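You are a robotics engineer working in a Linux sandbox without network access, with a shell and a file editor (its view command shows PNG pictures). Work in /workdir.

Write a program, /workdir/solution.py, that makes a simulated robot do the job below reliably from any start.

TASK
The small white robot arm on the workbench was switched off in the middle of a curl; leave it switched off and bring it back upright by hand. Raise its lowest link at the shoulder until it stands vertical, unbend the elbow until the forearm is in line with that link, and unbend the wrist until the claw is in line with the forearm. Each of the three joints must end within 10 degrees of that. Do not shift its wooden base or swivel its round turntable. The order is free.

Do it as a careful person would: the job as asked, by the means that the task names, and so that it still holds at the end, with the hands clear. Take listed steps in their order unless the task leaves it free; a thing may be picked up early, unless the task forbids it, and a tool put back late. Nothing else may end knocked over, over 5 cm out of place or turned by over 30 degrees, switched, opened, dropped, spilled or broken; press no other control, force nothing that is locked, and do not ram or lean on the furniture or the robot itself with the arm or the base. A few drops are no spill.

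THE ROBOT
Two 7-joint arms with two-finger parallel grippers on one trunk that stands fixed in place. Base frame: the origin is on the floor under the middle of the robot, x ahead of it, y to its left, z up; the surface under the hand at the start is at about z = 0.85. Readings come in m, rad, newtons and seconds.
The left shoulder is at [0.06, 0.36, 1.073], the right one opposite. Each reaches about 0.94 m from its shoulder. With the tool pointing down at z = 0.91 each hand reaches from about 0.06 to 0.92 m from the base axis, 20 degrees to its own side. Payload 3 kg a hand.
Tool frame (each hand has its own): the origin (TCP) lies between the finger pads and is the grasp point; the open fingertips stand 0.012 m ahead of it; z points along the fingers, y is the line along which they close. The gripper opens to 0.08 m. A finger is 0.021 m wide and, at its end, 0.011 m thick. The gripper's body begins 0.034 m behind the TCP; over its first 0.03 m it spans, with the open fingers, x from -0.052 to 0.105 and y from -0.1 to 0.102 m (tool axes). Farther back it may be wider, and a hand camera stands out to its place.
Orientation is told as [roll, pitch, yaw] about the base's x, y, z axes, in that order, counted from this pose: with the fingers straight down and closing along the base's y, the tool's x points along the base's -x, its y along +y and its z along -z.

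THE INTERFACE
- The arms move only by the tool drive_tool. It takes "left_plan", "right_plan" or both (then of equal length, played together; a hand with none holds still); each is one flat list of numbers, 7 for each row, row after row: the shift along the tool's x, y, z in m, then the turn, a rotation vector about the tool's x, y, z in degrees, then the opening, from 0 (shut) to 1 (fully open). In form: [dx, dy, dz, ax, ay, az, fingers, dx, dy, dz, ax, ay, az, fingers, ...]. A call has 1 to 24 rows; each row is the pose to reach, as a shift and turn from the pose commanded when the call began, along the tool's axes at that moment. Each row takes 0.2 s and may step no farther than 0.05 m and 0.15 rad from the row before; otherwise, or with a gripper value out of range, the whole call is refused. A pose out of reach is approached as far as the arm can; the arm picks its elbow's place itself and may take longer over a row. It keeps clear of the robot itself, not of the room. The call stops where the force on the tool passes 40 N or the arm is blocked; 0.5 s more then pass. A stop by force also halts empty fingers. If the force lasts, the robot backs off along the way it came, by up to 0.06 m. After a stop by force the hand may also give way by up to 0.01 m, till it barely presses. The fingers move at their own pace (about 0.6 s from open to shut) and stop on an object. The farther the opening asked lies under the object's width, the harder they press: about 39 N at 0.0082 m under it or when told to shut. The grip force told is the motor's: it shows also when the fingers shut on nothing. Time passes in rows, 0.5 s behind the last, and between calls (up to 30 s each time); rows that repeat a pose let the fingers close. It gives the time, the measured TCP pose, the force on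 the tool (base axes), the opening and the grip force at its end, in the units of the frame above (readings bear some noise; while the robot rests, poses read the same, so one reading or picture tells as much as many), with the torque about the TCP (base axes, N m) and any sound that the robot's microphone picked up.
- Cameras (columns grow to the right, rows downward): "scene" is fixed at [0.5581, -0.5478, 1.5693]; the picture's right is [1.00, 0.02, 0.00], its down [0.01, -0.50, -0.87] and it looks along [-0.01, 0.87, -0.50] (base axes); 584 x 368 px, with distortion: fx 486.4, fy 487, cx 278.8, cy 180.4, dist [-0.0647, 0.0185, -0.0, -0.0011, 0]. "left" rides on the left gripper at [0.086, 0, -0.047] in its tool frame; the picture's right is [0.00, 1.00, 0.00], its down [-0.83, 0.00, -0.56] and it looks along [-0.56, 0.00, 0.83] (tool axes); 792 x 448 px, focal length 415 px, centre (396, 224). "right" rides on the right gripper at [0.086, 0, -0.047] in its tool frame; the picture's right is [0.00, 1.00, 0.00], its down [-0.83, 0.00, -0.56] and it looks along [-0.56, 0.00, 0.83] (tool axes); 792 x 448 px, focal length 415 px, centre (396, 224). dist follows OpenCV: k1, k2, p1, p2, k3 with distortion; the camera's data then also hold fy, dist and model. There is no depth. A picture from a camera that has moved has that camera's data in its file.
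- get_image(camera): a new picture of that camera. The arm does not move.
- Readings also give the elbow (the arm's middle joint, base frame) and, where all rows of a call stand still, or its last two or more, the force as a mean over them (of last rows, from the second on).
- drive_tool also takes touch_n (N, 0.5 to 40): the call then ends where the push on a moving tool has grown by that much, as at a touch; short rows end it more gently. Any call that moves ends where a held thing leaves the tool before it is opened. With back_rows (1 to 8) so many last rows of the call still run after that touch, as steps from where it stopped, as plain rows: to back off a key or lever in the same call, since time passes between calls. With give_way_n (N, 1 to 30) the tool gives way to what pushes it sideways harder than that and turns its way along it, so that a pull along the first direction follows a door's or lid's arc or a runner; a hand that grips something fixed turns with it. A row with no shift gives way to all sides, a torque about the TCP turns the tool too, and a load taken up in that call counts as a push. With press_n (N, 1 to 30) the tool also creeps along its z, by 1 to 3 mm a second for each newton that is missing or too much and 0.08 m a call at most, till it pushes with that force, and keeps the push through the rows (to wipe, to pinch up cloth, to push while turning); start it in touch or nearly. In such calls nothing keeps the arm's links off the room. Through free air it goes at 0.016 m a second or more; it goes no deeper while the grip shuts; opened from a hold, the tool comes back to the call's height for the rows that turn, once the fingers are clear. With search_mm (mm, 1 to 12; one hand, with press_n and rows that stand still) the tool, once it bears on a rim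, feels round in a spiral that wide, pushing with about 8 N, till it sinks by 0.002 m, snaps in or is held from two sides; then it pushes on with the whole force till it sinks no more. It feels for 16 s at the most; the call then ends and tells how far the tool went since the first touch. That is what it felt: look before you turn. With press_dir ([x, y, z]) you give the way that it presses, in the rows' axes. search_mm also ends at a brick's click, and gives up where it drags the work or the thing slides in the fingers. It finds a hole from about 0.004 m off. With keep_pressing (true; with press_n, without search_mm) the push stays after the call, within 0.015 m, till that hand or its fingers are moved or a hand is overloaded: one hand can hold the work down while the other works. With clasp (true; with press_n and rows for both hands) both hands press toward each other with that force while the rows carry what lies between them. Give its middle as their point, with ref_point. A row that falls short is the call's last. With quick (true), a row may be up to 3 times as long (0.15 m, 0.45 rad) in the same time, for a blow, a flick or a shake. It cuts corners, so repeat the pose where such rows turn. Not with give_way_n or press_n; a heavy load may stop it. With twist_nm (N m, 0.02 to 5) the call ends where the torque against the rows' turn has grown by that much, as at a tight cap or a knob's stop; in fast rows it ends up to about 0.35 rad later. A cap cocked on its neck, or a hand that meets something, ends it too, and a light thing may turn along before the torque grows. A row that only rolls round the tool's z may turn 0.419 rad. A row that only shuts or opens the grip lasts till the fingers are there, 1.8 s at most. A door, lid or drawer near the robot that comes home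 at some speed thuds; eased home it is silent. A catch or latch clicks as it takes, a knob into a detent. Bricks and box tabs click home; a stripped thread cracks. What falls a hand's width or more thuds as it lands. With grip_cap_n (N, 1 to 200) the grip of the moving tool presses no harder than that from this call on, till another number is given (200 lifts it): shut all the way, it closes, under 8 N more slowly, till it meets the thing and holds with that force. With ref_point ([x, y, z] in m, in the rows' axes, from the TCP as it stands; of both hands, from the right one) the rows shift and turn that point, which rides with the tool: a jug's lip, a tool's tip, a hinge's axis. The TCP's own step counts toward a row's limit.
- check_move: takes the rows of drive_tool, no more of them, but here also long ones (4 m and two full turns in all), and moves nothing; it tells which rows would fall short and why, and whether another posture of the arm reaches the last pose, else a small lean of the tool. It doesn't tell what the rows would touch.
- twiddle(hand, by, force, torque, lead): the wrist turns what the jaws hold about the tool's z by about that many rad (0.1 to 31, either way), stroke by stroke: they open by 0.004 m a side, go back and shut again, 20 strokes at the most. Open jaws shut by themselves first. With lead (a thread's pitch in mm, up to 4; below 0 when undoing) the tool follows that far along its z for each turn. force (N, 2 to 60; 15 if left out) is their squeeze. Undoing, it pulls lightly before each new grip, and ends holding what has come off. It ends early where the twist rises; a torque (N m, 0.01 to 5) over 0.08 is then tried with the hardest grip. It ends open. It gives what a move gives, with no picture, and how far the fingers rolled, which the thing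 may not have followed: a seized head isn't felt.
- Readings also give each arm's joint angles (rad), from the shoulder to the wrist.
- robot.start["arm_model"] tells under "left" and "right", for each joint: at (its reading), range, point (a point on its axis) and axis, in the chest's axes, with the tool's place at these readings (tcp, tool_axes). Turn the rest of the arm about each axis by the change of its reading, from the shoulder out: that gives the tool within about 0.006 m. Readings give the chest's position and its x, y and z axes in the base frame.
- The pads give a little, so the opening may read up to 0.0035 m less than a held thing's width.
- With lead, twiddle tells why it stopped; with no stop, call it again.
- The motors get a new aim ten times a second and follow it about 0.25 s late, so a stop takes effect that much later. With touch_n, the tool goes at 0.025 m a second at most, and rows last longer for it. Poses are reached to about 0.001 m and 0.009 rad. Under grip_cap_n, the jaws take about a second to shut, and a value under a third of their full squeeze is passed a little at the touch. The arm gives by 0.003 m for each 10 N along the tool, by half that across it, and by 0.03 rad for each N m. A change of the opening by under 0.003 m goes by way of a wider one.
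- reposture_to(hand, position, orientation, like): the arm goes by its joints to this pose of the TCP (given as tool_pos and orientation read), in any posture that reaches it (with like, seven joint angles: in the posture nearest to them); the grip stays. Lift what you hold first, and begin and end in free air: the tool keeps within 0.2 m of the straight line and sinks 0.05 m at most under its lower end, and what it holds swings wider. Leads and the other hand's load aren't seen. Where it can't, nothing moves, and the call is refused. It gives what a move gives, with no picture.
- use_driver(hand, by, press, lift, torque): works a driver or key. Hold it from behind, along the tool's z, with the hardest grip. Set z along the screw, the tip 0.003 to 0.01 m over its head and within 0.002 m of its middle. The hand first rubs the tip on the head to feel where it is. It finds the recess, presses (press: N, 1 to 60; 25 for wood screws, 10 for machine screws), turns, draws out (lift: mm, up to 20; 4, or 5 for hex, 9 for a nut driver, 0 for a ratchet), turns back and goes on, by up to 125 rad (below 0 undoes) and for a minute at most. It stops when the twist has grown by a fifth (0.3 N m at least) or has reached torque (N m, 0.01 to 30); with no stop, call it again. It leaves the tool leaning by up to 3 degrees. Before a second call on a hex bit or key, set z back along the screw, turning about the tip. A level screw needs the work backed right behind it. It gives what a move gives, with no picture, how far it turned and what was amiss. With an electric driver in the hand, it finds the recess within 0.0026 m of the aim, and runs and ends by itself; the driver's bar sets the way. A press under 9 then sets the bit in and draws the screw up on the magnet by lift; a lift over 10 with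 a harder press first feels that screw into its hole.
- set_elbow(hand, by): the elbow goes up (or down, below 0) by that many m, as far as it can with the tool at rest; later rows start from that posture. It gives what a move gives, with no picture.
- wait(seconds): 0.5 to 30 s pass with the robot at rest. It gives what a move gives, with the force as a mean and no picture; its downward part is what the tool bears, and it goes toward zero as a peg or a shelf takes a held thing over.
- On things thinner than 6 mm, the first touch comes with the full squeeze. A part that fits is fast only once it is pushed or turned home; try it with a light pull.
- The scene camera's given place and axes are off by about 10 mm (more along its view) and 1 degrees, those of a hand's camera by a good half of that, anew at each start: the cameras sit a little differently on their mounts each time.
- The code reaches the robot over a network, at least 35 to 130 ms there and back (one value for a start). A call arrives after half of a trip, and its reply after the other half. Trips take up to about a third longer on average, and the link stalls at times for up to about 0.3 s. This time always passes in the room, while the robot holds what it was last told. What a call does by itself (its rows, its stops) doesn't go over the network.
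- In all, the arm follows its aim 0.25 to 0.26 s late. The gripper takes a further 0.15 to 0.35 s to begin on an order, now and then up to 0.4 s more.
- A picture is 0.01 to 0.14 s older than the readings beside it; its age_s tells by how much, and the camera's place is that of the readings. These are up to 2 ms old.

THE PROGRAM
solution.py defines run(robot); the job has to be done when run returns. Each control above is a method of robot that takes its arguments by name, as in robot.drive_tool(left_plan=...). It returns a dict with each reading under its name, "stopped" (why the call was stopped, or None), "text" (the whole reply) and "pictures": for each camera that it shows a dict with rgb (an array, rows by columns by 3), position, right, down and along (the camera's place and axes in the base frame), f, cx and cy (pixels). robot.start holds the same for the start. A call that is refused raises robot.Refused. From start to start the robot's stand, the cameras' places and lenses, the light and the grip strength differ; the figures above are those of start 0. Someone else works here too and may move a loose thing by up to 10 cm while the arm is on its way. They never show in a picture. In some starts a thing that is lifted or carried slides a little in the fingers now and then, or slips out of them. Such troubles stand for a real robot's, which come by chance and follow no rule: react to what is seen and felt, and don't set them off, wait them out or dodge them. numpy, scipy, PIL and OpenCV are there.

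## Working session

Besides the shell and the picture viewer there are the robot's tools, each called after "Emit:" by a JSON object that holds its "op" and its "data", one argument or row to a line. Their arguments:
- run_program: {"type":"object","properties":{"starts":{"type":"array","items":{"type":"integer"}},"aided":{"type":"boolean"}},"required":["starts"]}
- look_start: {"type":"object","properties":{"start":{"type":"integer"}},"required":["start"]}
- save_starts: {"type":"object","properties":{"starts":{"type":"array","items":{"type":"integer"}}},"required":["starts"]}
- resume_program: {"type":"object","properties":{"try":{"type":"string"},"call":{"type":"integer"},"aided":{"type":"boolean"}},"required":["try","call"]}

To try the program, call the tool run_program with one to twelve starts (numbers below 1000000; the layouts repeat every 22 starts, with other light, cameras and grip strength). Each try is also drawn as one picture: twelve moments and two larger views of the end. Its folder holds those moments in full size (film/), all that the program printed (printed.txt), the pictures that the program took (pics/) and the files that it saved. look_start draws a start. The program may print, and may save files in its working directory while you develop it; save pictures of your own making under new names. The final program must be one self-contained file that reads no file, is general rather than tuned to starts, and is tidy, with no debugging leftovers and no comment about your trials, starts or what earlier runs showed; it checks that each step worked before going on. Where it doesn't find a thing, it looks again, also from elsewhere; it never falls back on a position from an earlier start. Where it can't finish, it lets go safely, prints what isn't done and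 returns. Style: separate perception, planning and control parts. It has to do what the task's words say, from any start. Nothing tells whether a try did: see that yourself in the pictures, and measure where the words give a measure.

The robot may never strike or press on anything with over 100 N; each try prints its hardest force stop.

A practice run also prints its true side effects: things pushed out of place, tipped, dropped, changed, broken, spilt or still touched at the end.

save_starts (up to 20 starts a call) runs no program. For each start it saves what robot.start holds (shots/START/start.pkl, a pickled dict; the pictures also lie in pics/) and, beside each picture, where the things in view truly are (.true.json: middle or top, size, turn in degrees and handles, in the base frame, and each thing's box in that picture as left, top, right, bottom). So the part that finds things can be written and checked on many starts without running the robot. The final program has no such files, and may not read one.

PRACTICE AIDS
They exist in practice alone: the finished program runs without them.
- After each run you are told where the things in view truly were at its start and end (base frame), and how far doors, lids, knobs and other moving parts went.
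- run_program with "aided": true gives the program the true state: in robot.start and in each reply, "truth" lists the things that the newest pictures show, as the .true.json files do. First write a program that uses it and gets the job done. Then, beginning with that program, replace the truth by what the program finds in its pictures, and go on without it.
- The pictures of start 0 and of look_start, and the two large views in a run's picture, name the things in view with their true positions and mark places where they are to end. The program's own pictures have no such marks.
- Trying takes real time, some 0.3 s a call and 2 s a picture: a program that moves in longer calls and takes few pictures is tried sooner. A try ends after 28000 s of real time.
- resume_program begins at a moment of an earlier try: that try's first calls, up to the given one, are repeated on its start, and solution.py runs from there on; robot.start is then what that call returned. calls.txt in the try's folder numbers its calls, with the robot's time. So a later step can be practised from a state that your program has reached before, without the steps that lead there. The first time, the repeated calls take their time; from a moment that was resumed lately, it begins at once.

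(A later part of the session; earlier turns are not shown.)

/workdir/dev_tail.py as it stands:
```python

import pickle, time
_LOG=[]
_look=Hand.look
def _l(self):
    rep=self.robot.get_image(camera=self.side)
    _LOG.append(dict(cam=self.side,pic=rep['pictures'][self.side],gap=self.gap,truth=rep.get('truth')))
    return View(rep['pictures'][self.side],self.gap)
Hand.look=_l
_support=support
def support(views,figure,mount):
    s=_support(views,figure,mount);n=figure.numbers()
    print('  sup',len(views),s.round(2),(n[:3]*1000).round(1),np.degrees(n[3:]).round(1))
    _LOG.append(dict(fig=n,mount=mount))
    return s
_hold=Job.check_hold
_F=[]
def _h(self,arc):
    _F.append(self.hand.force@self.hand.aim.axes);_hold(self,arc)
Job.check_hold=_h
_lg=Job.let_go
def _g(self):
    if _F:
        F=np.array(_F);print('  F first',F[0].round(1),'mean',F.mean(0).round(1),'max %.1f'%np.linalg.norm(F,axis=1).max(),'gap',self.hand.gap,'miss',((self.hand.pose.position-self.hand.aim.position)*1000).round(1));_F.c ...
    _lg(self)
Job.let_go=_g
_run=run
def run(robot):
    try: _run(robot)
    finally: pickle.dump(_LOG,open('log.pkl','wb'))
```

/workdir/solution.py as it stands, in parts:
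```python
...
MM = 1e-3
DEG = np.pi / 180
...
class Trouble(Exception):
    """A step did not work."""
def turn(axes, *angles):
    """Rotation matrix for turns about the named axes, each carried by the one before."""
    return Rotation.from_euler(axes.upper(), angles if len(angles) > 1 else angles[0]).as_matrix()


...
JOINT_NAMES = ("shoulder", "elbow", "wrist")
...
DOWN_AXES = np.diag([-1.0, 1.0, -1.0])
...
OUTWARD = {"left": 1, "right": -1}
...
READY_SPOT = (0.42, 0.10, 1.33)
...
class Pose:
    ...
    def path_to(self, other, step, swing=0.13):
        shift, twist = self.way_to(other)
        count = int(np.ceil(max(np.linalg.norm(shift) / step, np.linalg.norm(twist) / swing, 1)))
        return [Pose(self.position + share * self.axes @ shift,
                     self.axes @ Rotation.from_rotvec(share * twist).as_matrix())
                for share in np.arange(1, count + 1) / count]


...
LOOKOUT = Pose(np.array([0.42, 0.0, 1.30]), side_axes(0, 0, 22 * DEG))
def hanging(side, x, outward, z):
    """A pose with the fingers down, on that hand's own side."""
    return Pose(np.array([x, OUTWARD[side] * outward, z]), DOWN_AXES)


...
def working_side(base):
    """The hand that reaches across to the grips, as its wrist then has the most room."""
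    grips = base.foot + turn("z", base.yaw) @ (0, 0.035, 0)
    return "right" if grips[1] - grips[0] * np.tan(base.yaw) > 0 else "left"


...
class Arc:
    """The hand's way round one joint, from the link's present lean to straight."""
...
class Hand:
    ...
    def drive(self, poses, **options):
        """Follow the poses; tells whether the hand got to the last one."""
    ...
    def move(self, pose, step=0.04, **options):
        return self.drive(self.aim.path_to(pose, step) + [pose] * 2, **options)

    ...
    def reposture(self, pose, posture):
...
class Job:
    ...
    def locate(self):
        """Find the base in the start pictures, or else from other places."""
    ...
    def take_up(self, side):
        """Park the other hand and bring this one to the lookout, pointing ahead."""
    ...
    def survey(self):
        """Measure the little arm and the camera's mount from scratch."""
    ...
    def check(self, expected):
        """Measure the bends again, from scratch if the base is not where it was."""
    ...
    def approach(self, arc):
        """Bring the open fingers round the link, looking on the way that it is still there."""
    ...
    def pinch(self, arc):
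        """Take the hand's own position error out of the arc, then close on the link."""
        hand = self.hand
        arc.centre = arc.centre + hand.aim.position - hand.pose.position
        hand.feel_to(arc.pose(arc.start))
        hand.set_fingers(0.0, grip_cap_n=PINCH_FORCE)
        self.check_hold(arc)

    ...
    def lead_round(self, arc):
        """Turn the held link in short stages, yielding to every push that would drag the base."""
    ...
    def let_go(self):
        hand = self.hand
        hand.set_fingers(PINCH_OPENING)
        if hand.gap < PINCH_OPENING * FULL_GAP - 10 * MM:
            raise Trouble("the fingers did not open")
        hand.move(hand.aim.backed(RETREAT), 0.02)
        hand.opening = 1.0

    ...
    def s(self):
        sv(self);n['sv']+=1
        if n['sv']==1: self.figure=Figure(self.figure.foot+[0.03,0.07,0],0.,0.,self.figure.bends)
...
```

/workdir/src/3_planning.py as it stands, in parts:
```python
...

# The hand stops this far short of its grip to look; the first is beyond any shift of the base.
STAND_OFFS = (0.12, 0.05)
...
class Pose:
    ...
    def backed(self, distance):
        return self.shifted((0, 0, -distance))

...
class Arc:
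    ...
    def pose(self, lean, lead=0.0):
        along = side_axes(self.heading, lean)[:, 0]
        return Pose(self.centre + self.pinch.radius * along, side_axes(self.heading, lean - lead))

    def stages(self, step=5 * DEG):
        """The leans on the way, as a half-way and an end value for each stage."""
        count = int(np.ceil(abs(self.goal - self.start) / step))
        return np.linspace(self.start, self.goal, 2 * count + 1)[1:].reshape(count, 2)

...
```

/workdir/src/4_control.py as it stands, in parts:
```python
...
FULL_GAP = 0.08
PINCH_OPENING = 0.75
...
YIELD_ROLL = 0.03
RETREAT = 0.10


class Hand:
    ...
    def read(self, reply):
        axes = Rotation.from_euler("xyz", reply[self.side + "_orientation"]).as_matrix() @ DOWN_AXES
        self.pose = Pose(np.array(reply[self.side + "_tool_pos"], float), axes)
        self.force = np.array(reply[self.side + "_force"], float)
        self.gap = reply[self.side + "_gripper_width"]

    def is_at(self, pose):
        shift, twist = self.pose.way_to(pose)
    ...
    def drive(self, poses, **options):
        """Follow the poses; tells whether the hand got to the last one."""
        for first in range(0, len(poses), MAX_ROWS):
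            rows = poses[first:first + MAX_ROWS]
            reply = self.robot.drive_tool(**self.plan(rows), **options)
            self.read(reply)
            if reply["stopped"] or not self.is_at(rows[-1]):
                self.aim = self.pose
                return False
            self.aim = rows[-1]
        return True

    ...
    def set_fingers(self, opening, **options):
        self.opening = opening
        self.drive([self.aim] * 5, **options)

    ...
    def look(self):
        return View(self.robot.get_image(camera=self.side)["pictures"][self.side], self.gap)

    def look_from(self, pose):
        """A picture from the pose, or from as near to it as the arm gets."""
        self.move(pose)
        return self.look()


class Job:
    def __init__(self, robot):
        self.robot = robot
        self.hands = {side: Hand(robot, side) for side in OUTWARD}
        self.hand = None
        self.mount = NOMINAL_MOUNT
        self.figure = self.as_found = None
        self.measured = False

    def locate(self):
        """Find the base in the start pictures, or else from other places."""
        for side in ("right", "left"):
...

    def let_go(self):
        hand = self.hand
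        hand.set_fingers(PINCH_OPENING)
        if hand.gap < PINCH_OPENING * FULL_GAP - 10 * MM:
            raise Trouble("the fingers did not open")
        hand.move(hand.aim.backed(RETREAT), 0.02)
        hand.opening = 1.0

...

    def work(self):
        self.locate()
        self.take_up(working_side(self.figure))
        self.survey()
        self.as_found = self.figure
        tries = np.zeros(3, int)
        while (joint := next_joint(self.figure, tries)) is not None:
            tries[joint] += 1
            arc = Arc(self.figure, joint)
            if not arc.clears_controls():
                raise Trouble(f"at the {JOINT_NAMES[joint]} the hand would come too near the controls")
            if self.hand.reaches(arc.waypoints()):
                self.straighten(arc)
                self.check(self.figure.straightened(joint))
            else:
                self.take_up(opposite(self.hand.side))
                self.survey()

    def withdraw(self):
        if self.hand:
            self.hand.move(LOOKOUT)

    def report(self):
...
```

Emit:
{"op": "run_program", "data": {
  "starts": [0,4]
}}

```text
start 0: the program ran to its end; ended at 287 s after 144 calls; force stops 0; side effects: none; picture: runs/009_start0/film.png
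truly, at the start (base frame, m): upper arm link middle [0.67, 0.029, 1.0], turned to 35.0 degrees (shut -90.0, open 90.0); forearm link middle [0.67, 0.111, 1.039], turned to 60.0 degrees (shut -75.0, open 105.0); wrist link middle [0.671, 0.178, 1.013], turned to 50.0 degrees (shut -90.0, open 90.0); long nylon spacer middle [0.864, 0.187, 1.197], turned -90.0 degrees; claw finger middle [0.659, 0.196, 0.987], slid to 0.0 (shut 0.0, open 0.017); hex bolt middle [0.888, 0.175, 1.186], turned 88.0 degrees; large parts bin middle [0.907, 0.175, 1.211], turned -90.0 degrees
truly, at the end (base frame, m): upper arm link middle [0.67, -0.01, 1.012], turned to -1.1 degrees (shut -90.0, open 90.0); forearm link middle [0.67, -0.012, 1.117], turned to -0.4 degrees (shut -75.0, open 105.0); wrist link middle [0.671, -0.014, 1.196], turned to -0.8 degrees (shut -90.0, open 90.0); claw finger middle [0.659, -0.016, 1.227], slid to 0.0 (shut 0.0, open 0.017); turn dial middle [0.573, -0.074, 0.893], turned to 0.0 degrees (shut -70.0, open 70.0); arm power switch middle [0.578, 0.064, 0.89], slid to 0.0 (shut 0.0, open 0.014); home key middle [0.579, -0.009, 0.884], slid to -0.0 (shut 0.0, open 0.002); curl key middle [0.579, 0.018, 0.884], slid to -0.0 (shut 0.0, open 0.002); grip key middle [0.579, -0.036, 0.884], slid to -0.0 (shut 0.0, open 0.002)
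truly, parts that move: upper arm link turns from -90 (shut) to 90 (open) degrees: 35 at the start, -2 to 35 on the way, -1.1 at the end; forearm link turns from -75 (shut) to 105 (open) degrees: 60 at the start, -0.5 to 60.4 on the way, -0.4 at the end; wrist link turns from -90 (shut) to 90 (open) degrees: 50 at the start, -0.8 to 51.3 on the way, -0.8 at the end; claw finger slides from 0 (shut) to 17 (open) mm: 0 at the start, 0 to 0 on the way, 0 at the end; turn dial turns from -70 (shut) to 70 (open) degrees: 0 at the start, 0 to 0 on the way, 0 at the end; arm power switch slides from 0 (shut) to 14 (open) mm: 0 at the start, 0 to 0 on the way, 0 at the end; home key slides from 0 (shut) to 2 (open) mm: -0 at the start, -0 to -0 on the way, -0 at the end; curl key slides from 0 (shut) to 2 (open) mm: -0 at the start, -0 to -0 on the way, -0 at the end
/workdir/runs/009_start0 [0.4635, -0.1435, 1.3326]
  look 1 [ 0.662 -0.009  0.85 ]
  look 2 [ 0.67  -0.011  0.85 ]
  look 3 [ 0.672 -0.014  0.85 ]
  look 4 [ 0.663 -0.008  0.85 ]
  look 5 [ 0.671 -0.017  0.85 ]
  sup 4 [0.77 0.71 0.83 0.75 0.79] [670.2 -10.3 850.2] [-0.  -0.  35.2 59.9 50. ]
  reaches right True
  sup 1 [0.19 0.16 0.14 0.23 0.  ] [700.2  59.6 850.2] [ 0.   0.  35.1 59.9 50. ]
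At the shoulder, the link is not where it was; looking again.
  sup 2 [0.17 0.22 0.28 0.2  0.32] [699.6  58.9 852. ] [ 0.9 36.7 59.8 -1.9 13.5]
  sup 4 [0.75 0.75 0.8  0.78 0.78] [670.3 -10.3 849.9] [-0.1  0.  35.1 60.  49.9]
  reaches right True
  sup 1 [0.65 0.79 0.89 1.   0.  ] [670.3 -10.1 850. ] [-0.1  0.  35.1 59.9 49.9]
  sup 1 [0.   0.64 0.92 0.93 0.  ] [670.3 -10.1 849.7] [-0.1  0.  35.1 59.8 49.9]
  F first [ 0.5 -0.   0.1] mean [ 1.6 -1.2 -0.2] max 4.4 gap 0.0283 miss [0.8 0.2 0.8]
  sup 2 [0.67 0.72 0.79 0.7  0.7 ] [670.6 -10.5 849.8] [-0.2 -0.1 -0.8 60.3 50.4]
  reaches right True
  sup 4 [0.8  0.89 0.83 0.81 0.69] [670.2 -10.2 850.8] [ 0.   0.  -0.7 60.3 50.4]
  reaches left True
  sup 1 [0.62 0.75 0.73 0.79 0.97] [670.2 -10.8 850.7] [ 0.   0.  -0.7 60.2 50.3]
  sup 1 [0.   0.   0.63 0.83 0.96] [670.2 -10.6 850.5] [ 0.   0.  -0.7 60.4 50.4]
  F first [ 0.2  0.2 -0.3] mean [-0.2 -0.2 -0.1] max 7.1 gap 0.0205 miss [0.9 0.4 0.2]
  sup 2 [0.71 0.78 0.7  0.71 0.82] [670.   -9.2 851.2] [ 0.6 -0.4 -1.3 -0.3 51.2]
  reaches left True
  sup 1 [0.   0.   0.8  0.79 0.81] [670.   -9.3 851. ] [ 0.6 -0.4 -1.4 -0.3 51.2]
  sup 1 [0.   0.   0.   0.68 0.81] [670.   -9.4 851. ] [ 0.6 -0.4 -1.4 -0.3 51.3]
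  F first [-0.   0.3  0.3] mean [ 0.8  0.4 -0.2] max 5.6 gap 0.0214 miss [0.7 0.6 0.5]
  sup 2 [0.76 0.85 0.81 0.8  0.85] [669.9  -9.4 851.2] [ 0.7 -0.8 -1.2 -0.6  0.9]
  reaches left True
  sup 1 [0.   0.94 0.71 0.88 0.9 ] [669.9  -9.3 851. ] [ 0.7 -0.8 -1.2 -0.6  0.9]
  sup 1 [0.   0.   0.   0.79 0.85] [669.9  -9.3 851.1] [ 0.7 -0.8 -1.2 -0.6  0.9]
  F first [1.4 0.6 0.6] mean [2.5 0.6 0.6] max 3.7 gap 0.0216 miss [-1.1  1.6  0.8]
  sup 2 [0.75 0.88 0.78 0.76 0.83] [670.3  -9.3 850.9] [ 0.5 -0.5 -0.9 -0.5 -0.3]
Done: the shoulder is -0.9 degrees from straight.
Done: the elbow is -0.5 degrees from straight.
Done: the wrist is -0.3 degrees from straight.
The base is 75.2 mm from where it was found, and the turntable has turned by -0.0 degrees.

start 4: the program ran to its end; ended at 284 s after 144 calls; force stops 0; side effects: none; picture: runs/009_start4/film.png
truly, at the start (base frame, m): upper arm link middle [0.67, -0.071, 1.0], turned to 35.0 degrees (shut -90.0, open 90.0); forearm link middle [0.67, 0.011, 1.039], turned to 60.0 degrees (shut -75.0, open 105.0); wrist link middle [0.671, 0.078, 1.013], turned to 50.0 degrees (shut -90.0, open 90.0); claw finger middle [0.659, 0.096, 0.987], slid to 0.0 (shut 0.0, open 0.017)
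truly, at the end (base frame, m): upper arm link middle [0.67, -0.111, 1.012], turned to -1.2 degrees (shut -90.0, open 90.0); forearm link middle [0.67, -0.113, 1.117], turned to 0.5 degrees (shut -75.0, open 105.0); wrist link middle [0.671, -0.114, 1.196], turned to -0.1 degrees (shut -90.0, open 90.0); claw finger middle [0.659, -0.114, 1.227], slid to 0.0 (shut 0.0, open 0.017); arm power switch middle [0.578, -0.037, 0.89], slid to 0.0 (shut 0.0, open 0.014)
truly, parts that move: upper arm link turns from -90 (shut) to 90 (open) degrees: 35 at the start, -1.2 to 35 on the way, -1.2 at the end; forearm link turns from -75 (shut) to 105 (open) degrees: 60 at the start, 0.5 to 60.4 on the way, 0.5 at the end; wrist link turns from -90 (shut) to 90 (open) degrees: 50 at the start, -0.1 to 51.7 on the way, -0.1 at the end; claw finger slides from 0 (shut) to 17 (open) mm: 0 at the start, 0 to 0 on the way, 0 at the end; turn dial turns from -70 (shut) to 70 (open) degrees: 0 at the start, 0 to 0 on the way, -0 at the end; grip key slides from 0 (shut) to 2 (open) mm: -0 at the start, -0 to -0 on the way, -0 at the end; home key slides from 0 (shut) to 2 (open) mm: -0 at the start, -0 to -0 on the way, -0 at the end; arm power switch slides from 0 (shut) to 14 (open) mm: 0 at the start, 0 to 0 on the way, 0 at the end
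/workdir/runs/009_start4 [0.4604, -0.2647, 1.3571]
  look 1 [ 0.665 -0.108  0.85 ]
  look 2 [ 0.666 -0.111  0.85 ]
  look 3 [ 0.666 -0.109  0.85 ]
  look 4 [ 0.665 -0.108  0.85 ]
  look 5 [ 0.668 -0.111  0.85 ]
  sup 4 [0.78 0.75 0.88 0.75 0.83] [ 669.8 -110.5  850.8] [ 0.1 -0.2 35.1 60.  50. ]
  reaches left True
  sup 1 [0.15 0.16 0.13 0.18 0.  ] [699.8 -40.5 850.8] [ 0.   0.  35.1 59.9 50. ]
At the shoulder, the link is not where it was; looking again.
  sup 2 [0.23 0.3  0.29 0.26 0.31] [696.4 -39.7 851.5] [ -1.2   8.6  87.8 -14.7  15.5]
  sup 4 [0.77 0.73 0.88 0.76 0.76] [ 669.7 -110.6  850.7] [ 0.1 -0.2 35.1 60.  49.9]
  reaches left True
  sup 1 [0.68 0.76 0.92 0.92 0.  ] [ 669.7 -110.6  850.7] [ 0.1 -0.2 35.1 59.8 49.9]
  sup 1 [0.   0.59 0.86 0.92 0.  ] [ 669.7 -110.8  850.5] [ 0.1 -0.2 35.1 59.9 49.9]
  F first [ 2.2 -3.3 -1. ] mean [ 1.2 -1.4 -0.2] max 5.8 gap 0.0286 miss [-0.7 -0.7 -1.6]
  sup 2 [0.65 0.73 0.76 0.73 0.66] [ 669.3 -110.6  851. ] [ 0.  -0.2 -0.3 60.2 50.6]
  reaches left True
  sup 4 [0.78 0.77 0.77 0.77 0.66] [ 670.1 -110.5  850. ] [-0.  -0.1 -0.3 60.3 50.5]
  reaches right True
  sup 1 [0.56 0.65 0.73 0.8  1.  ] [ 670.1 -110.6  850. ] [-0.  -0.1 -0.4 60.3 50.4]
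  sup 1 [0.   0.   0.71 0.81 0.59] [ 670.1 -110.9  850.1] [-0.  -0.1 -0.4 60.4 50.5]
  F first [ 0.1 -0.4  0.3] mean [ 0.1  0.1 -0.5] max 3.9 gap 0.0204 miss [ 1.  -0.6  1.5]
  sup 2 [0.68 0.75 0.67 0.75 0.83] [ 669.9 -110.5  850.1] [ 0.  -0.  -1.1  0.7 51.1]
  reaches right True
  sup 1 [0.   0.   0.88 0.79 0.88] [ 669.9 -110.4  850.1] [ 0.  -0.  -1.2  0.6 51.1]
  sup 1 [0.   0.   0.   0.74 0.9 ] [ 669.9 -110.5  850.1] [ 0.  -0.  -1.1  0.6 51.1]
  F first [0.2 0.6 0.2] mean [ 0.5  0.6 -0.4] max 3.2 gap 0.0216 miss [ 1.4 -0.2  1.3]
  sup 2 [0.72 0.83 0.8  0.81 0.82] [ 669.7 -110.6  850. ] [ 0.1 -0.3 -0.9  0.4  0.9]
  reaches right True
  sup 1 [0.   1.   0.82 0.88 0.96] [ 669.7 -110.7  850.1] [ 0.1 -0.3 -1.   0.3  0.8]
  sup 1 [0.   0.   0.   0.9  0.88] [ 669.7 -110.4  849.7] [ 0.1 -0.3 -1.   0.3  0.8]
  F first [-0.4  0.3  0.1] mean [ 0.4  0.4 -1.5] max 3.4 gap 0.0218 miss [0.8 0.4 1.8]
  sup 2 [0.72 0.81 0.84 0.8  0.8 ] [ 669.7 -110.5  850.3] [ 0.1 -0.5 -1.   0.4  0.4]
Done: the shoulder is -1.0 degrees from straight.
Done: the elbow is +0.4 degrees from straight.
Done: the wrist is +0.4 degrees from straight.
The base is 76.1 mm from where it was found, and the turntable has turned by -0.3 degrees.
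```

```bash
cd /workdir && cat > scen2.py <<'EOF'

import os
_run2=run
class Proxy:
    def __init__(s,r,start): s.r=r;s.start=start
    def __getattr__(s,k): return getattr(s.r,k)
def run(robot):
    j=Job(robot);j.locate();j.take_up(working_side(j.figure));j.survey();h=j.hand
    odd=os.getcwd().endswith('4')
    for joint,goal in ((0,-15 if odd else 20),(1,70 if odd else 10)):
        a=Arc(j.figure,joint);a.goal=goal*DEG;j.approach(a);j.pinch(a);j.lead_round(a)
        if joint==0:
            c=j.figure.foot;p=h.aim;R=turn('z',(8 if odd else -10)*DEG)
            h.drive(p.path_to(Pose(c+R@(p.position-c),R@p.axes),0.01,0.02))
        j.let_go();j.check(j.figure)
    h.move(LOOKOUT);h.reposture(hanging(h.side,*READY_SPOT),h.rest_posture);h.move(hanging(h.side,.45,.2,1.33))
    r=j.hands['right'];y=j.figure.foot[1];r.opening=0.
    for z,dy,st in ((1.3,-.14,.04),(.95,-.14,.04),(.886,-.14,.01),(.886,-.06,.005),(.886,-.12,.01),(1.0,-.16,.04),(1.3,-.16,.04)):
        r.move(Pose(np.array([.56,y+dy,z]),DOWN_AXES),st)
    r.opening=1.;r.move(hanging('right',.45,.2,1.33));j.hands['left'].move(hanging('left',.45,.2,1.33))
    st=dict(robot.wait(seconds=0.5));st['pictures']={c:robot.get_image(camera=c)['pictures'][c] for c in OUTWARD}
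    print('--- fresh job')
    _run2(Proxy(robot,st))
EOF
cat src/*.py dev_tail.py scen2.py > solution.py && python -c "import solution"
```

```text
(no output)
```

Emit:
{"op": "run_program", "data": {
  "starts": [2,4]
}}

```text
start 2: the program ran to its end; ended at 273 s after 146 calls; force stops 0; side effects: none; picture: runs/010_start2/film.png
truly, at the start (base frame, m): upper arm link middle [0.67, -0.021, 1.0], turned to 35.0 degrees (shut -90.0, open 90.0); forearm link middle [0.67, 0.061, 1.039], turned to 60.0 degrees (shut -75.0, open 105.0); wrist link middle [0.671, 0.128, 1.013], turned to 50.0 degrees (shut -90.0, open 90.0); long nylon spacer middle [0.864, 0.137, 1.197], turned -90.0 degrees; claw finger middle [0.659, 0.146, 0.987], slid to 0.0 (shut 0.0, open 0.017); hex bolt middle [0.888, 0.125, 1.186], turned 88.0 degrees; small parts bin middle [0.924, 0.256, 1.183], turned -90.0 degrees; large parts bin middle [0.907, 0.125, 1.211], turned -90.0 degrees; hex bolt middle [0.912, 0.126, 1.187], turned -95.0 degrees; hex bolt middle [0.934, 0.125, 1.187], turned 93.0 degrees; hex bolt middle [0.955, 0.125, 1.187], turned -90.0 degrees; hex nut middle [0.92, 0.39, 1.073], turned 63.0 degrees; large parts bin middle [0.907, 0.493, 1.168], turned -90.0 degrees; hex nut middle [0.923, 0.377, 1.065], turned -5.0 degrees; small parts bin middle [0.927, 0.383, 1.087], turned -90.0 degrees; ball bearing middle [0.914, 0.515, 1.179], turned -13.0 degrees
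truly, at the end (base frame, m): upper arm link middle [0.677, -0.04, 1.012], turned to -0.3 degrees (shut -90.0, open 90.0); forearm link middle [0.677, -0.039, 1.117], turned to 1.2 degrees (shut -75.0, open 105.0); wrist link middle [0.678, -0.038, 1.196], turned to 0.5 degrees (shut -90.0, open 90.0); claw finger middle [0.667, -0.034, 1.227], slid to 0.0 (shut 0.0, open 0.017); turn dial middle [0.573, -0.093, 0.893], turned to 0.5 degrees (shut -70.0, open 70.0); arm power switch middle [0.594, 0.044, 0.89], slid to 0.0 (shut 0.0, open 0.014); home key middle [0.586, -0.029, 0.884], slid to -0.0 (shut 0.0, open 0.002); curl key middle [0.589, -0.002, 0.884], slid to -0.0 (shut 0.0, open 0.002); grip key middle [0.583, -0.056, 0.884], slid to -0.0 (shut 0.0, open 0.002)
truly, parts that move: upper arm link turns from -90 (shut) to 90 (open) degrees: 35 at the start, -0.3 to 35 on the way, -0.3 at the end; forearm link turns from -75 (shut) to 105 (open) degrees: 60 at the start, -8.4 to 60.3 on the way, 1.2 at the end; wrist link turns from -90 (shut) to 90 (open) degrees: 50 at the start, 0.5 to 52.2 on the way, 0.5 at the end; claw finger slides from 0 (shut) to 17 (open) mm: 0 at the start, 0 to 0 on the way, 0 at the end; arm power switch slides from 0 (shut) to 14 (open) mm: 0 at the start, 0 to 0 on the way, 0 at the end; curl key slides from 0 (shut) to 2 (open) mm: -0 at the start, -0 to -0 on the way, -0 at the end; home key slides from 0 (shut) to 2 (open) mm: -0 at the start, -0 to -0 on the way, -0 at the end; turn dial turns from -70 (shut) to 70 (open) degrees: 0 at the start, 0 to 0.5 on the way, 0.5 at the end
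  sup 4 [0.77 0.75 0.9  0.73 0.85] [669.8 -59.9 850.7] [ 0.1 -0.1 35.1 59.9 50.1]
  sup 1 [0.66 0.79 0.91 0.92 0.  ] [669.8 -59.8 850.9] [ 0.1 -0.1 35.1 59.8 50.1]
  sup 1 [0.   0.62 0.87 0.88 0.  ] [669.8 -60.3 850.9] [ 0.1 -0.1 35.1 59.8 50.1]
  F first [ 0.2 -0.2 -0.2] mean [ 0.1 -1.2  0.4] max 4.1 gap 0.0283 miss [-1.   1.2 -0.4]
  sup 2 [0.64 0.79 0.81 0.64 0.64] [670.1 -60.2 850.9] [ 0.1 -9.6 20.5 60.2 50.2]
  sup 1 [0.54 0.59 0.81 0.78 1.  ] [670.1 -60.4 850.8] [ 0.1 -9.6 20.5 60.2 50.2]
  sup 1 [0.   0.   0.8  0.81 0.85] [670.1 -60.3 850.9] [ 0.1 -9.6 20.5 60.3 50.2]
  F first [-0.4  1.1 -0.1] mean [ 0.5  0.5 -0.2] max 3.6 gap 0.0207 miss [-0.2  0.8 -0.2]
  sup 2 [0.63 0.76 0.68 0.79 0.89] [669.8 -59.9 851.2] [  0.  -10.3  20.1  -8.3  51. ]
--- fresh job
  sup 4 [0.75 0.75 0.78 0.78 0.84] [675.4 -39.  850. ] [ -6.2 -10.2  30.4  -8.2  50.9]
  sup 1 [0.7  0.75 1.   1.   0.  ] [675.4 -39.1 849.7] [ -6.2 -10.2  30.4  -8.1  50.9]
  sup 1 [0.   0.77 0.98 0.85 0.  ] [675.4 -39.1 849.8] [ -6.2 -10.2  30.5  -8.1  50.9]
  F first [ 0.2  0.1 -0.5] mean [-0.7 -0.7 -0.5] max 6.8 gap 0.0283 miss [-0.2 -1.1  0.4]
  sup 2 [0.72 0.8  0.84 0.77 0.69] [676.1 -40.  849.7] [ -6.4 -10.5   0.   -8.2  51.3]
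  sup 1 [0.94 0.97 0.82 0.74 0.83] [676.1 -39.7 849.7] [ -6.4 -10.5   0.   -8.3  51.3]
  sup 1 [0.   0.   0.77 0.87 0.63] [676.1 -39.9 849.5] [ -6.4 -10.5  -0.   -8.2  51.3]
  F first [-0.2 -0.6  0.3] mean [ 0.1 -0.8  0.8] max 2.4 gap 0.0206 miss [ 0.5 -0.7 -0.2]
  sup 2 [0.69 0.78 0.78 0.75 0.74] [676.  -39.7 849.8] [ -6.3 -10.3  -0.1   1.2  51.8]
  sup 1 [0.   0.   0.7  0.69 0.88] [676.  -39.9 850.1] [ -6.3 -10.3  -0.2   1.2  51.8]
  sup 1 [0.   0.   0.   0.86 0.8 ] [676.  -39.8 849.8] [ -6.3 -10.3  -0.2   1.1  51.7]
  F first [ 0.9 -0.2  0.9] mean [ 1.1  0.8 -0.3] max 4.0 gap 0.0216 miss [ 0.4 -0.5 -0.5]
  sup 2 [0.75 0.81 0.86 0.86 0.8 ] [676.4 -40.2 849.8] [ -6.5 -10.1  -0.1   1.    0.9]
Done: the shoulder is -0.1 degrees from straight.
Done: the elbow is +1.0 degrees from straight.
Done: the wrist is +0.9 degrees from straight.
The base is 1.5 mm from where it was found, and the turntable has turned by -0.2 degrees.

start 4: the program ran to its end; ended at 294 s after 154 calls; force stops 0; side effects: none; picture: runs/010_start4/film.png
truly, at the start (base frame, m): upper arm link middle [0.67, -0.071, 1.0], turned to 35.0 degrees (shut -90.0, open 90.0); forearm link middle [0.67, 0.011, 1.039], turned to 60.0 degrees (shut -75.0, open 105.0); wrist link middle [0.671, 0.078, 1.013], turned to 50.0 degrees (shut -90.0, open 90.0); claw finger middle [0.659, 0.096, 0.987], slid to 0.0 (shut 0.0, open 0.017)
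truly, at the end (base frame, m): upper arm link middle [0.677, -0.091, 1.012], turned to -0.7 degrees (shut -90.0, open 90.0); forearm link middle [0.677, -0.092, 1.117], turned to 0.5 degrees (shut -75.0, open 105.0); wrist link middle [0.677, -0.093, 1.196], turned to 0.0 degrees (shut -90.0, open 90.0); claw finger middle [0.666, -0.093, 1.227], slid to 0.0 (shut 0.0, open 0.017); arm power switch middle [0.594, -0.007, 0.89], slid to 0.0 (shut 0.0, open 0.014)
truly, parts that move: upper arm link turns from -90 (shut) to 90 (open) degrees: 35 at the start, -15.2 to 35 on the way, -0.7 at the end; forearm link turns from -75 (shut) to 105 (open) degrees: 60 at the start, 0.5 to 82.4 on the way, 0.5 at the end; wrist link turns from -90 (shut) to 90 (open) degrees: 50 at the start, 0 to 52.3 on the way, 0 at the end; claw finger slides from 0 (shut) to 17 (open) mm: 0 at the start, 0 to 0 on the way, 0 at the end; arm power switch slides from 0 (shut) to 14 (open) mm: 0 at the start, 0 to 0 on the way, 0 at the end; curl key slides from 0 (shut) to 2 (open) mm: -0 at the start, -0 to -0 on the way, -0 at the end; home key slides from 0 (shut) to 2 (open) mm: -0 at the start, -0 to -0 on the way, -0 at the end; grip key slides from 0 (shut) to 2 (open) mm: -0 at the start, -0 to -0 on the way, -0 at the end
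  sup 4 [0.77 0.77 0.89 0.74 0.81] [ 669.5 -110.6  850.5] [ 0.  -0.2 35.1 60.  50. ]
  sup 1 [0.67 0.69 0.88 0.89 0.  ] [ 669.5 -110.5  850.6] [ 0.  -0.2 35.1 59.9 50. ]
  sup 1 [0.   0.56 0.87 0.9  0.  ] [ 669.5 -110.4  850.7] [ 0.  -0.2 35.1 59.9 50. ]
  F first [ 0.4 -0.2  0.1] mean [-0.6 -1.   0. ] max 3.7 gap 0.0285 miss [ 0.5 -0.1  0.5]
  sup 2 [0.66 0.75 0.78 0.73 0.8 ] [ 669.4 -110.4  850.7] [  0.    6.9 -14.6  60.3  50.9]
  sup 1 [1.   0.74 0.84 0.71 0.93] [ 669.4 -110.7  850.7] [  0.    6.9 -14.7  60.3  50.9]
  sup 1 [0.   0.   0.81 0.69 0.96] [ 669.4 -110.6  850.7] [  0.    6.9 -14.7  60.4  50.8]
  F first [-1.8 -2.4  0. ] mean [ 0.8 -0.7 -0.1] max 3.0 gap 0.0205 miss [ 0.8 -0.7  0.8]
  sup 2 [0.74 0.71 0.79 0.82 0.59] [ 669.4 -111.5  850.7] [ -0.1   7.3 -14.2  81.7  51.1]
--- fresh job
  sup 4 [0.77 0.72 0.77 0.78 0.69] [676.3 -90.9 850. ] [ -6.7   7.3 -11.6  82.   51.2]
  sup 1 [0.62 0.98 0.88 0.86 0.73] [676.3 -90.9 849.7] [ -6.7   7.3 -11.6  82.1  51.3]
  sup 1 [0.   1.   0.88 0.9  1.  ] [676.3 -90.9 849.6] [ -6.7   7.3 -11.6  82.   51.2]
  F first [0.2 0.2 0.4] mean [ 0.3 -0.   0.1] max 2.5 gap 0.0284 miss [ 0.3 -1.1 -0.4]
  sup 2 [0.77 0.76 0.78 0.74 0.62] [676.5 -91.1 850. ] [-6.7  7.2 -0.3 82.4 51.6]
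  sup 1 [0.65 0.63 0.81 0.77 1.  ] [676.5 -91.2 850. ] [-6.7  7.2 -0.3 82.3 51.6]
  sup 1 [0.   0.65 0.82 0.83 0.97] [676.5 -91.2 849.9] [-6.7  7.2 -0.3 82.3 51.7]
  F first [ 0.6  0.3 -0.3] mean [-0.2  0.2 -0.1] max 3.9 gap 0.0206 miss [-0.4  0.2 -0.1]
  sup 2 [0.66 0.85 0.66 0.7  0.82] [676.2 -91.3 850.1] [-6.8  7.4 -0.6  0.4 52.4]
  sup 1 [0.   0.   0.8  0.81 0.92] [676.2 -91.3 850.2] [-6.8  7.4 -0.8  0.4 52.4]
  sup 1 [0.   0.   0.   0.84 0.93] [676.2 -91.3 850.4] [-6.8  7.4 -0.6  0.4 52.3]
  F first [-0.2 -0.1 -0.1] mean [ 0.3  0.3 -0.8] max 3.1 gap 0.0216 miss [-0.   0.2 -0.9]
  sup 2 [0.78 0.81 0.81 0.85 0.78] [676.4 -91.4 850. ] [-6.8  7.2 -0.5  0.2  0.9]
Done: the shoulder is -0.5 degrees from straight.
Done: the elbow is +0.2 degrees from straight.
Done: the wrist is +0.9 degrees from straight.
The base is 0.5 mm from where it was found, and the turntable has turned by -0.3 degrees.
```

```bash
cd /workdir && python - <<'EOF'
s=open('src/4_control.py').read()
s=s.replace('RETREAT = 0.10\n','')
a=s.index('    def let_go(self):');b=s.index('    def work(self):')
s=s[:a]+'''    def let_go(self, arc):
        """Open the fingers and draw them straight back off the link."""
        hand = self.hand
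        hand.set_fingers(PINCH_OPENING)
        if hand.gap < PINCH_OPENING * FULL_GAP - 10 * MM:
            raise Trouble("the fingers did not open")
        hand.move(hand.aim.backed(max(STAND_OFFS[0] - arc.stand_off(hand.aim), 0)), 0.02)
        if arc.stand_off(hand.pose) < STAND_OFFS[-1]:
            raise Trouble("the hand did not come away from the link")
        hand.opening, self.at_link = 1.0, False

    def straighten(self, arc):
        self.measured, self.at_link = False, True
        try:
            self.approach(arc)
            self.pinch(arc)
            self.lead_round(arc)
        except Trouble as trouble:
            print(f"At the {JOINT_NAMES[arc.joint]}, {trouble}; looking again.")
        finally:
            self.let_go(arc)

'''+s[b:]
s=s.replace('''        if self.hand:
            self.hand.move(LOOKOUT)
''','''        if self.hand and not self.at_link and not self.hand.move(LOOKOUT):
            raise Trouble("the hand did not get back to its lookout")
''')
s=s.replace('''        self.measured = False

    def locate''','''        self.measured = False   # whether the figure has been seen since it was last touched
        self.at_link = False

    def locate''')
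s=s.replace('''class Job:
''','''class Job:
    """The steps of the job, and what is known of the little arm between them."""

''')
s=s.replace('''        self.gap = reply[self.side + "_gripper_width"]
''','''        self.gap = reply[self.side + "_gripper_width"]
        self.stopped = reply.get("stopped")
''')
s=s.replace('''if reply["stopped"] or not self.is_at''','''if self.stopped or not self.is_at''')
s=s.replace('''        self.move(pose)
        return self.look()
''','''        self.move(pose)
        if self.stopped:
            raise Trouble(f"the {self.side} hand was stopped on its way to look ({self.stopped})")
        return self.look()
''')
open('src/4_control.py','w').write(s)
s=open('src/3_planning.py').read()
s=s.replace('''    def stages(self''','''    def stand_off(self, pose):
        """How far a pose stands back from the arc, along the joint axis."""
        return (self.centre - pose.position) @ turn("z", self.heading)[:, 0]

    def stages(self''')
s=s.replace("# The hand stops this far short of its grip to look; the first is beyond any shift of the base.","# The hand stops this far short of its grip to look, and feels its way from the first stop on.")
open('src/3_planning.py','w').write(s)
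EOF
cat src/*.py > solution.py && python -c "import solution" && awk 'length>118{print FILENAME": "FNR": "length}' solution.py; (python -m pyflakes solution.py || true) 2>&1 | head; wc -l solution.py; sed -n '160,470p' solution.py
```

```text
python3.13: No module named pyflakes
887 solution.py
            self.planes.append(np.unique(hull.equations.round(7), axis=0))
            for face, neighbours in enumerate(hull.neighbors):
                for other in neighbours:
                    if other < face or normals[face] @ normals[other] > 0.99999:
                        continue
                    start, end = hull.points[np.intersect1d(*hull.simplices[[face, other]])]
                    count = max(1, round(np.linalg.norm(end - start) / spacing))
                    samples += [(index, start + (end - start) * (k + 0.5) / count, unit(end - start),
                                 normals[face], normals[other]) for k in range(count)]
        self.part, self.point, self.tangent, self.face_a, self.face_b = map(np.array, zip(*samples))
        self.body = self.bodies[self.part]

    def first_hit(self, frames, eye, rays):
        """The part that each ray meets first (-1 for none), and how far away."""
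        nearest, part = np.full(len(rays), np.inf), np.full(len(rays), -1)
        for index, (body, planes) in enumerate(zip(self.bodies, self.planes)):
            axes, origin = frames[0][body], frames[1][body]
            height = planes[:, :3] @ ((eye - origin) @ axes) + planes[:, 3]
            rate = rays @ axes @ planes[:, :3].T
            crossing = -height / np.where(np.abs(rate) < 1e-9, 1e-9, rate)
            enter = np.where(rate < 0, crossing, 0).max(axis=1)
            leave = np.where(rate >= 0, crossing, np.inf).min(axis=1)
            closer = (enter < leave) & (enter < nearest)
            nearest[closer], part[closer] = enter[closer], index
        return part, nearest


SOLID = Solid(PARTS)


# ---------------------------------------------------------------------------
# Perception
# ---------------------------------------------------------------------------

# How far a hand camera may sit off its given place (m) and axes (rad), and its focal length.
MOUNT_SPREAD = np.array([0.006, 0.006, 0.010, 0.011, 0.011, 0.011, 0.01])
NOMINAL_MOUNT = np.zeros(7)

# How far a figure's foot (m), yaw, swivel and bends (rad) may be off before each kind of fit.
BASE_SPREAD = np.array([0.015, 0.015, 0.005, 0.05, 0, 0, 0, 0])
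FIGURE_SPREAD = np.array([0.005, 0.005, 0.003, 0.03, 0.05, 0.1, 0.1, 0.1])
CLOSE_UP_SPREAD = np.array([0, 0.0005, 0.0005, 0, 0, 0.005, 0.005, 0.005])

MIN_PANEL_SCORE = 0.6
MIN_SUPPORT = 0.48
MIN_EDGE = 0.02


def sample(image, pixels):
    """An image's values at a two-dimensional array of pixels."""
    return cv2.remap(image, pixels.astype(np.float32), None, cv2.INTER_LINEAR,
                     borderMode=cv2.BORDER_REPLICATE)


class View:
    """A hand camera's picture with the geometry to project into it."""

    def __init__(self, picture, finger_gap):
        rgb = np.asarray(picture["rgb"], np.float32)
        self.image = cv2.GaussianBlur(rgb / np.percentile(rgb.max(axis=2), 90), (0, 0), 0.7).astype(np.float32)
        self.position = np.array(picture["position"], float)
        self.axes = Rotation.from_matrix(
            np.column_stack([picture["right"], picture["down"], picture["along"]])).as_matrix()
        self.focal = picture["f"]
        self.centre = np.array([picture["cx"], picture["cy"]]) - 0.5
        self.finger_gap = finger_gap

    def camera(self, mount):
        return (self.position + self.axes @ mount[:3],
                self.axes @ Rotation.from_rotvec(mount[3:6]).as_matrix(),
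                self.focal * (1 + mount[6]))

    def project(self, points, mount):
        eye, axes, focal = self.camera(mount)
        local = (points - eye) @ axes
        return self.centre + focal * local[..., :2] / np.maximum(local[..., 2:], 1e-3)

    def rays(self, pixels, mount):
        _, axes, focal = self.camera(mount)
        return unit(np.column_stack([(pixels - self.centre) / focal, np.ones(len(pixels))]) @ axes.T)

    def shows(self, pixels):
        """Which pixels lie in the picture and clear of the hand's own fingers."""
        height, width = self.image.shape[:2]
        inside = np.all((pixels > 4) & (pixels < (width - 5, height - 5)), axis=-1)
        slope = (pixels - self.centre) / self.focal
        fingers = (slope[..., 1] > 0.22) & (np.abs(slope[..., 0]) > (self.finger_gap / 2 - 0.008) / 0.09)
        return inside & ~fingers

    def colours(self, pixels):
        return sample(self.image, pixels)


def panel_features(colours):
    """Paleness (wood is dark in blue) and redness."""
    red, green, blue = np.moveaxis(colours + 0.1, -1, 0)
    return np.dstack([np.log(blue), np.maximum(np.log(red / green) - 0.3, 0) * 2]).astype(np.float32)


def find_base(view, mount, pitch=1.5):
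    """Find the control panel on a map of the bench; gives a straight Figure or None."""
    xs = np.arange(PANEL_X[0] - 4, PANEL_X[1] + 4, pitch)
    ys = np.arange(PANEL_Y[0] - 6, PANEL_Y[1] + 6, pitch)
    x, y = np.meshgrid(xs, ys, indexing="ij")

    def within(span_x, span_y):
        return (x > span_x[0]) & (x < span_x[1]) & (y > span_y[0]) & (y < span_y[1])

    drawing = np.full((*x.shape, 3), (0.4, 0.35, 0.25), np.float32)
    drawing[within(PANEL_X, PANEL_Y)] = 0.7
    drawing[within(*PANEL_SWITCH[:2])] = (0.7, 0.2, 0.17)
    for button_x, button_y, radius, _ in PANEL_BUTTONS:
        drawing[np.hypot(x - button_x, y - button_y) < radius] = 0.2
    template = panel_features(cv2.GaussianBlur(drawing, (0, 0), 1.2))

    middle = np.array([0.62, 0.0, BENCH_Z + PANEL_TOP * MM])
    grid = np.stack(np.meshgrid(np.arange(-350, 350, pitch), np.arange(-500, 500, pitch), [0],
                                indexing="ij"), axis=-1)[:, :, 0] * MM

    def match(yaw):
        ground = middle + grid @ turn("z", yaw).T
        pixels = view.project(ground, mount)
        seen = view.shows(pixels)
        features = panel_features(cv2.GaussianBlur(view.colours(pixels), (0, 0), 0.8))
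        scores = cv2.matchTemplate(features, template, cv2.TM_CCOEFF_NORMED)
        coverage = cv2.matchTemplate(seen.astype(np.float32), np.ones(x.shape, np.float32), cv2.TM_CCORR)
        scores[coverage < 0.9 * x.size] = 0
        cell = np.unravel_index(np.argmax(scores), scores.shape)
        foot = ground[cell] - turn("z", yaw) @ (xs[0], ys[0], PANEL_TOP) * MM
        return scores[cell], yaw, foot

    _, rough_yaw, _ = max(map(match, np.arange(-60, 61, 5) * DEG), key=lambda m: m[0])
    score, yaw, foot = max(map(match, rough_yaw + np.arange(-3, 4) * DEG), key=lambda m: m[0])
    return Figure(foot, yaw, 0.0, np.zeros(3)) if score > MIN_PANEL_SCORE else None


class LinkFinder:
    """Rates in one view how much strips in space look like a pale link between two edges."""

    def __init__(self, view, base, mount):
        self.view, self.mount = view, mount
        across, down = (cv2.Sobel(view.image, cv2.CV_32F, *order) / 4 for order in ((1, 0), (0, 1)))
        products = [np.sum(a * b, axis=2) for a, b in ((across, across), (across, down), (down, down))]
        self.gradients = cv2.GaussianBlur(np.dstack(products), (0, 0), 1.8)
        ring = base.foot + drum(0, 0, (38,), (68,), 24) * MM
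        white = np.median(view.colours(view.project(ring, mount)[None])[0], axis=0)
        red, _, blue = np.moveaxis((view.image + 0.02) / (white + 0.02), -1, 0)
        self.paleness = np.clip((blue / red - 0.7) / 0.2, 0, 1) * np.clip((red - 0.25) / 0.2, 0, 1)

    def edge_energy(self, pixels, direction):
        x, y = np.moveaxis(direction, -1, 0)
        energy = np.sum(sample(self.gradients, pixels) * np.stack([x * x, 2 * x * y, y * y], axis=-1), axis=-1)
        return np.sqrt(np.maximum(energy, 0))

    def rate(self, middles, half_widths):
        """One score for each row of middle points and their offsets to the strip's edge."""
        inside = [self.view.project(middles + side * half_widths, self.mount) for side in (-0.5, 0.5)]
        pale = np.minimum(*(sample(self.paleness, pixels) * self.view.shows(pixels) for pixels in inside))
        score = np.zeros(len(middles))
        for side in (-1, 1):
            pixels = self.view.project(middles + side * half_widths, self.mount)
            along = unit(pixels[:, -1:] - pixels[:, :1])
            edge = self.edge_energy(pixels, along[..., ::-1] * (1, -1)) - self.edge_energy(pixels, along)
            edge = np.maximum(edge, 0)
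            score += np.mean(pale * (0.2 + edge / (edge + 0.05)), axis=1)
        return score


def find_bends(views, base, mount, beam=200, step=2 * DEG):
    """Search for the turntable's swivel and the three bends, link after link."""
    finders = [LinkFinder(view, base, mount) for view in views]
    angles = np.arange(-40 * DEG, 41 * DEG, step)[:, None]
    pivots = np.tile(base.foot + SHOULDER_HEIGHT * UP, (len(angles), 1))
    scores = np.zeros(len(angles))
    for faces, limits, length in zip(LINK_FACES, JOINT_RANGES, LINK_LENGTHS):
        bends = np.arange(*limits, step)
        angles = np.column_stack([np.repeat(angles, len(bends), axis=0), np.tile(bends, len(angles))])
        pivots, scores = np.repeat(pivots, len(bends), axis=0), np.repeat(scores, len(bends))
        leans = angles[:, 1:].sum(axis=1)
        axes = Rotation.from_euler("ZX", np.column_stack([base.yaw + angles[:, 0], -leans])).as_matrix()
        across, sideways, along = np.moveaxis(axes, 2, 0)[:, :, None]
        for x, start, end in faces:
            z, half_width = np.linspace(start, end, 12 // len(faces)).T[:, :, None] * MM
            middles = pivots[:, None] + x * MM * across + z * along
            scores += sum(finder.rate(middles, half_width * sideways) for finder in finders) / len(faces)
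        best = np.argsort(-scores)[:beam]
        angles, scores, pivots = angles[best], scores[best], (pivots + length * along[:, 0])[best]
    return Figure(base.foot, base.yaw, angles[0, 0], angles[0, 1:])


class Outline:
    """The model's edges that should stand out in a view."""

    def __init__(self, view, figure, mount, bodies=range(5)):
        axes, origins = frames = figure.frames()
        eye = view.camera(mount)[0]
        sight = SOLID.point - np.einsum("bi,bij->bj", eye - origins, axes)[SOLID.body]
        on_rim = np.sum(sight * SOLID.face_a, axis=1) * np.sum(sight * SOLID.face_b, axis=1) < 0
        self.view, self.index = view, np.flatnonzero(on_rim & np.isin(SOLID.body, bodies))

        points = self.points(frames)
        pixels = view.project(points, mount)
        tangent = view.project(self.points(frames, SOLID.tangent * MM), mount) - pixels
        outward = view.project(self.points(frames, (SOLID.face_a + SOLID.face_b) * MM), mount) - pixels
        normals = unit(tangent)[:, ::-1] * (1, -1)
        normals *= np.sign(np.sum(normals * outward, axis=1))[:, None]

        part = SOLID.part[self.index]
        inner, _ = SOLID.first_hit(frames, eye, view.rays(pixels - normals, mount))
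        outer, depth = SOLID.first_hit(frames, eye, view.rays(pixels + 2 * normals, mount))
        contrast = (outer < 0) | (SOLID.shades[outer] != SOLID.shades[part])
        uncovered = depth > np.linalg.norm(points - eye, axis=1) - 3 * MM
        keep = (inner == part) & contrast & uncovered & view.shows(pixels)
        self.index, self.pixels, self.normals = self.index[keep], pixels[keep], normals[keep]
        self.body, self.shade = SOLID.body[self.index], SOLID.shades[part[keep]]

    def points(self, frames, nudge=0):
        body, local = SOLID.body[self.index], (SOLID.point + nudge)[self.index]
        return np.einsum("nij,nj->ni", frames[0][body], local) + frames[1][body]

    def edge_strength(self, pixels):
        """Colour step across the outline at pixels (one row per edge point)."""
        step = 0.8 * self.normals[:, None]
        change = self.view.colours(pixels - step) - self.view.colours(pixels + step)
        size = np.linalg.norm(change, axis=2)
        expected = np.where(self.shade[:, None] == WHITE, change.max(axis=2), -change.min(axis=2))
        return 0.3 * size + np.maximum(expected, 0)

    def best_shift(self, reach=36):
        """The shift in the picture that lays the whole outline best on edges."""
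        steps = np.arange(-reach, reach + 1, 2.0)
        shifts = np.array(list(product(steps, steps)))
        strength = self.edge_strength(self.pixels[:, None] + shifts)
        return shifts[np.argmax(np.mean(strength / (strength + 0.15), axis=0))]

    def snap(self, reach, shift=0):
        """Look across each edge point for the picture's edge; sets target and found."""
        offsets = np.arange(-reach - 0.5, reach + 0.6, 0.5)
        start = self.pixels + shift
        strength = self.edge_strength(start[:, None] + offsets[:, None] * self.normals[:, None])
        before, here, after = strength[:, :-2], strength[:, 1:-1], strength[:, 2:]
        merit = here * ((here >= before) & (here > after)) * np.exp(-0.7 * (offsets[1:-1] / reach) ** 2)
        peak = np.arange(len(start)), np.argmax(merit, axis=1)
        curve = np.maximum(2 * here[peak] - before[peak] - after[peak], 1e-6)
        self.offset = offsets[1:-1][peak[1]] + 0.25 * np.clip((after[peak] - before[peak]) / curve, -1, 1)
        self.target = start + self.offset[:, None] * self.normals
        self.found = merit[peak] > MIN_EDGE

    def misfit(self, frames, mount):
        error = self.view.project(self.points(frames), mount) - self.target
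        return np.sum(error * self.normals, axis=1)[self.found]


def fit(views, figure, mount, spread, mount_spread=None, bodies=range(5), align=False):
    """Fit figure and mount to the views' edges, trusting them within the given spreads."""
    prior = np.r_[figure.numbers(), mount]
    spread = np.r_[spread, np.zeros(7) if mount_spread is None else mount_spread]
    free = spread > 0

    def unpack(change):
        numbers = prior.copy()
        numbers[free] += change * spread[free]
        return Figure.from_numbers(numbers), numbers[8:]

    change = np.zeros(free.sum())
    for round_, reach in enumerate((7, 7, 5, 3, 2, 2)):
        outlines = [Outline(view, *unpack(change), bodies) for view in views]
        outlines = [outline for outline in outlines if len(outline.index)]
        for outline in outlines:
            outline.snap(reach, outline.best_shift() if align and round_ == 0 else 0)

        def residuals(trial):
            trial_figure, trial_mount = unpack(trial)
            frames = trial_figure.frames()
            errors = np.concatenate([[]] + [outline.misfit(frames, trial_mount) for outline in outlines])
            scale = np.inf if align and round_ == 0 else reach / 3
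            return np.r_[errors / (1 + (errors / scale) ** 2) ** 0.35, 2 * trial]

        change = least_squares(residuals, change, method="lm", max_nfev=15 * (len(change) + 1)).x
    return unpack(change)


def support(views, figure, mount):
    """For each body, the share of its outline that lies on an edge; 0 if too little is in view."""
    hits, totals = np.zeros(5), np.zeros(5)
    for view in views:
        outline = Outline(view, figure, mount)
        if len(outline.index):
            distance = np.linalg.norm(outline.points(figure.frames()) - view.position, axis=1).mean()
            slack = max(1.2, 0.9 * MM * view.focal / distance)
            outline.snap(4 * slack)
            hits += np.bincount(outline.body, outline.found & (np.abs(outline.offset) < slack), 5)
            totals += np.bincount(outline.body, minlength=5)
    return np.where(totals >= 15, hits / np.maximum(totals, 1), 0)


def measure(views, base, mount, mount_spread=None):
    """The figure on a known base, the mount, and whether the pictures bear both out."""
    figure, mount = fit(views, find_bends(views, base, mount), mount, FIGURE_SPREAD, mount_spread)
    return figure, mount, bool(np.all(support(views, figure, mount)[TURNTABLE:] > MIN_SUPPORT))


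def still_there(view, figure, mount, joint):
    """Whether a close picture shows the link above a joint where the figure has it."""
    seen, _ = fit([view], figure, mount, CLOSE_UP_SPREAD)
    shifts = np.linalg.norm(seen.joints() - figure.joints(), axis=1)[joint:joint + 2]
    return shifts.max() < 4 * MM and support([view], seen, mount)[LINKS[joint]] > MIN_SUPPORT


# ---------------------------------------------------------------------------
# Planning
```

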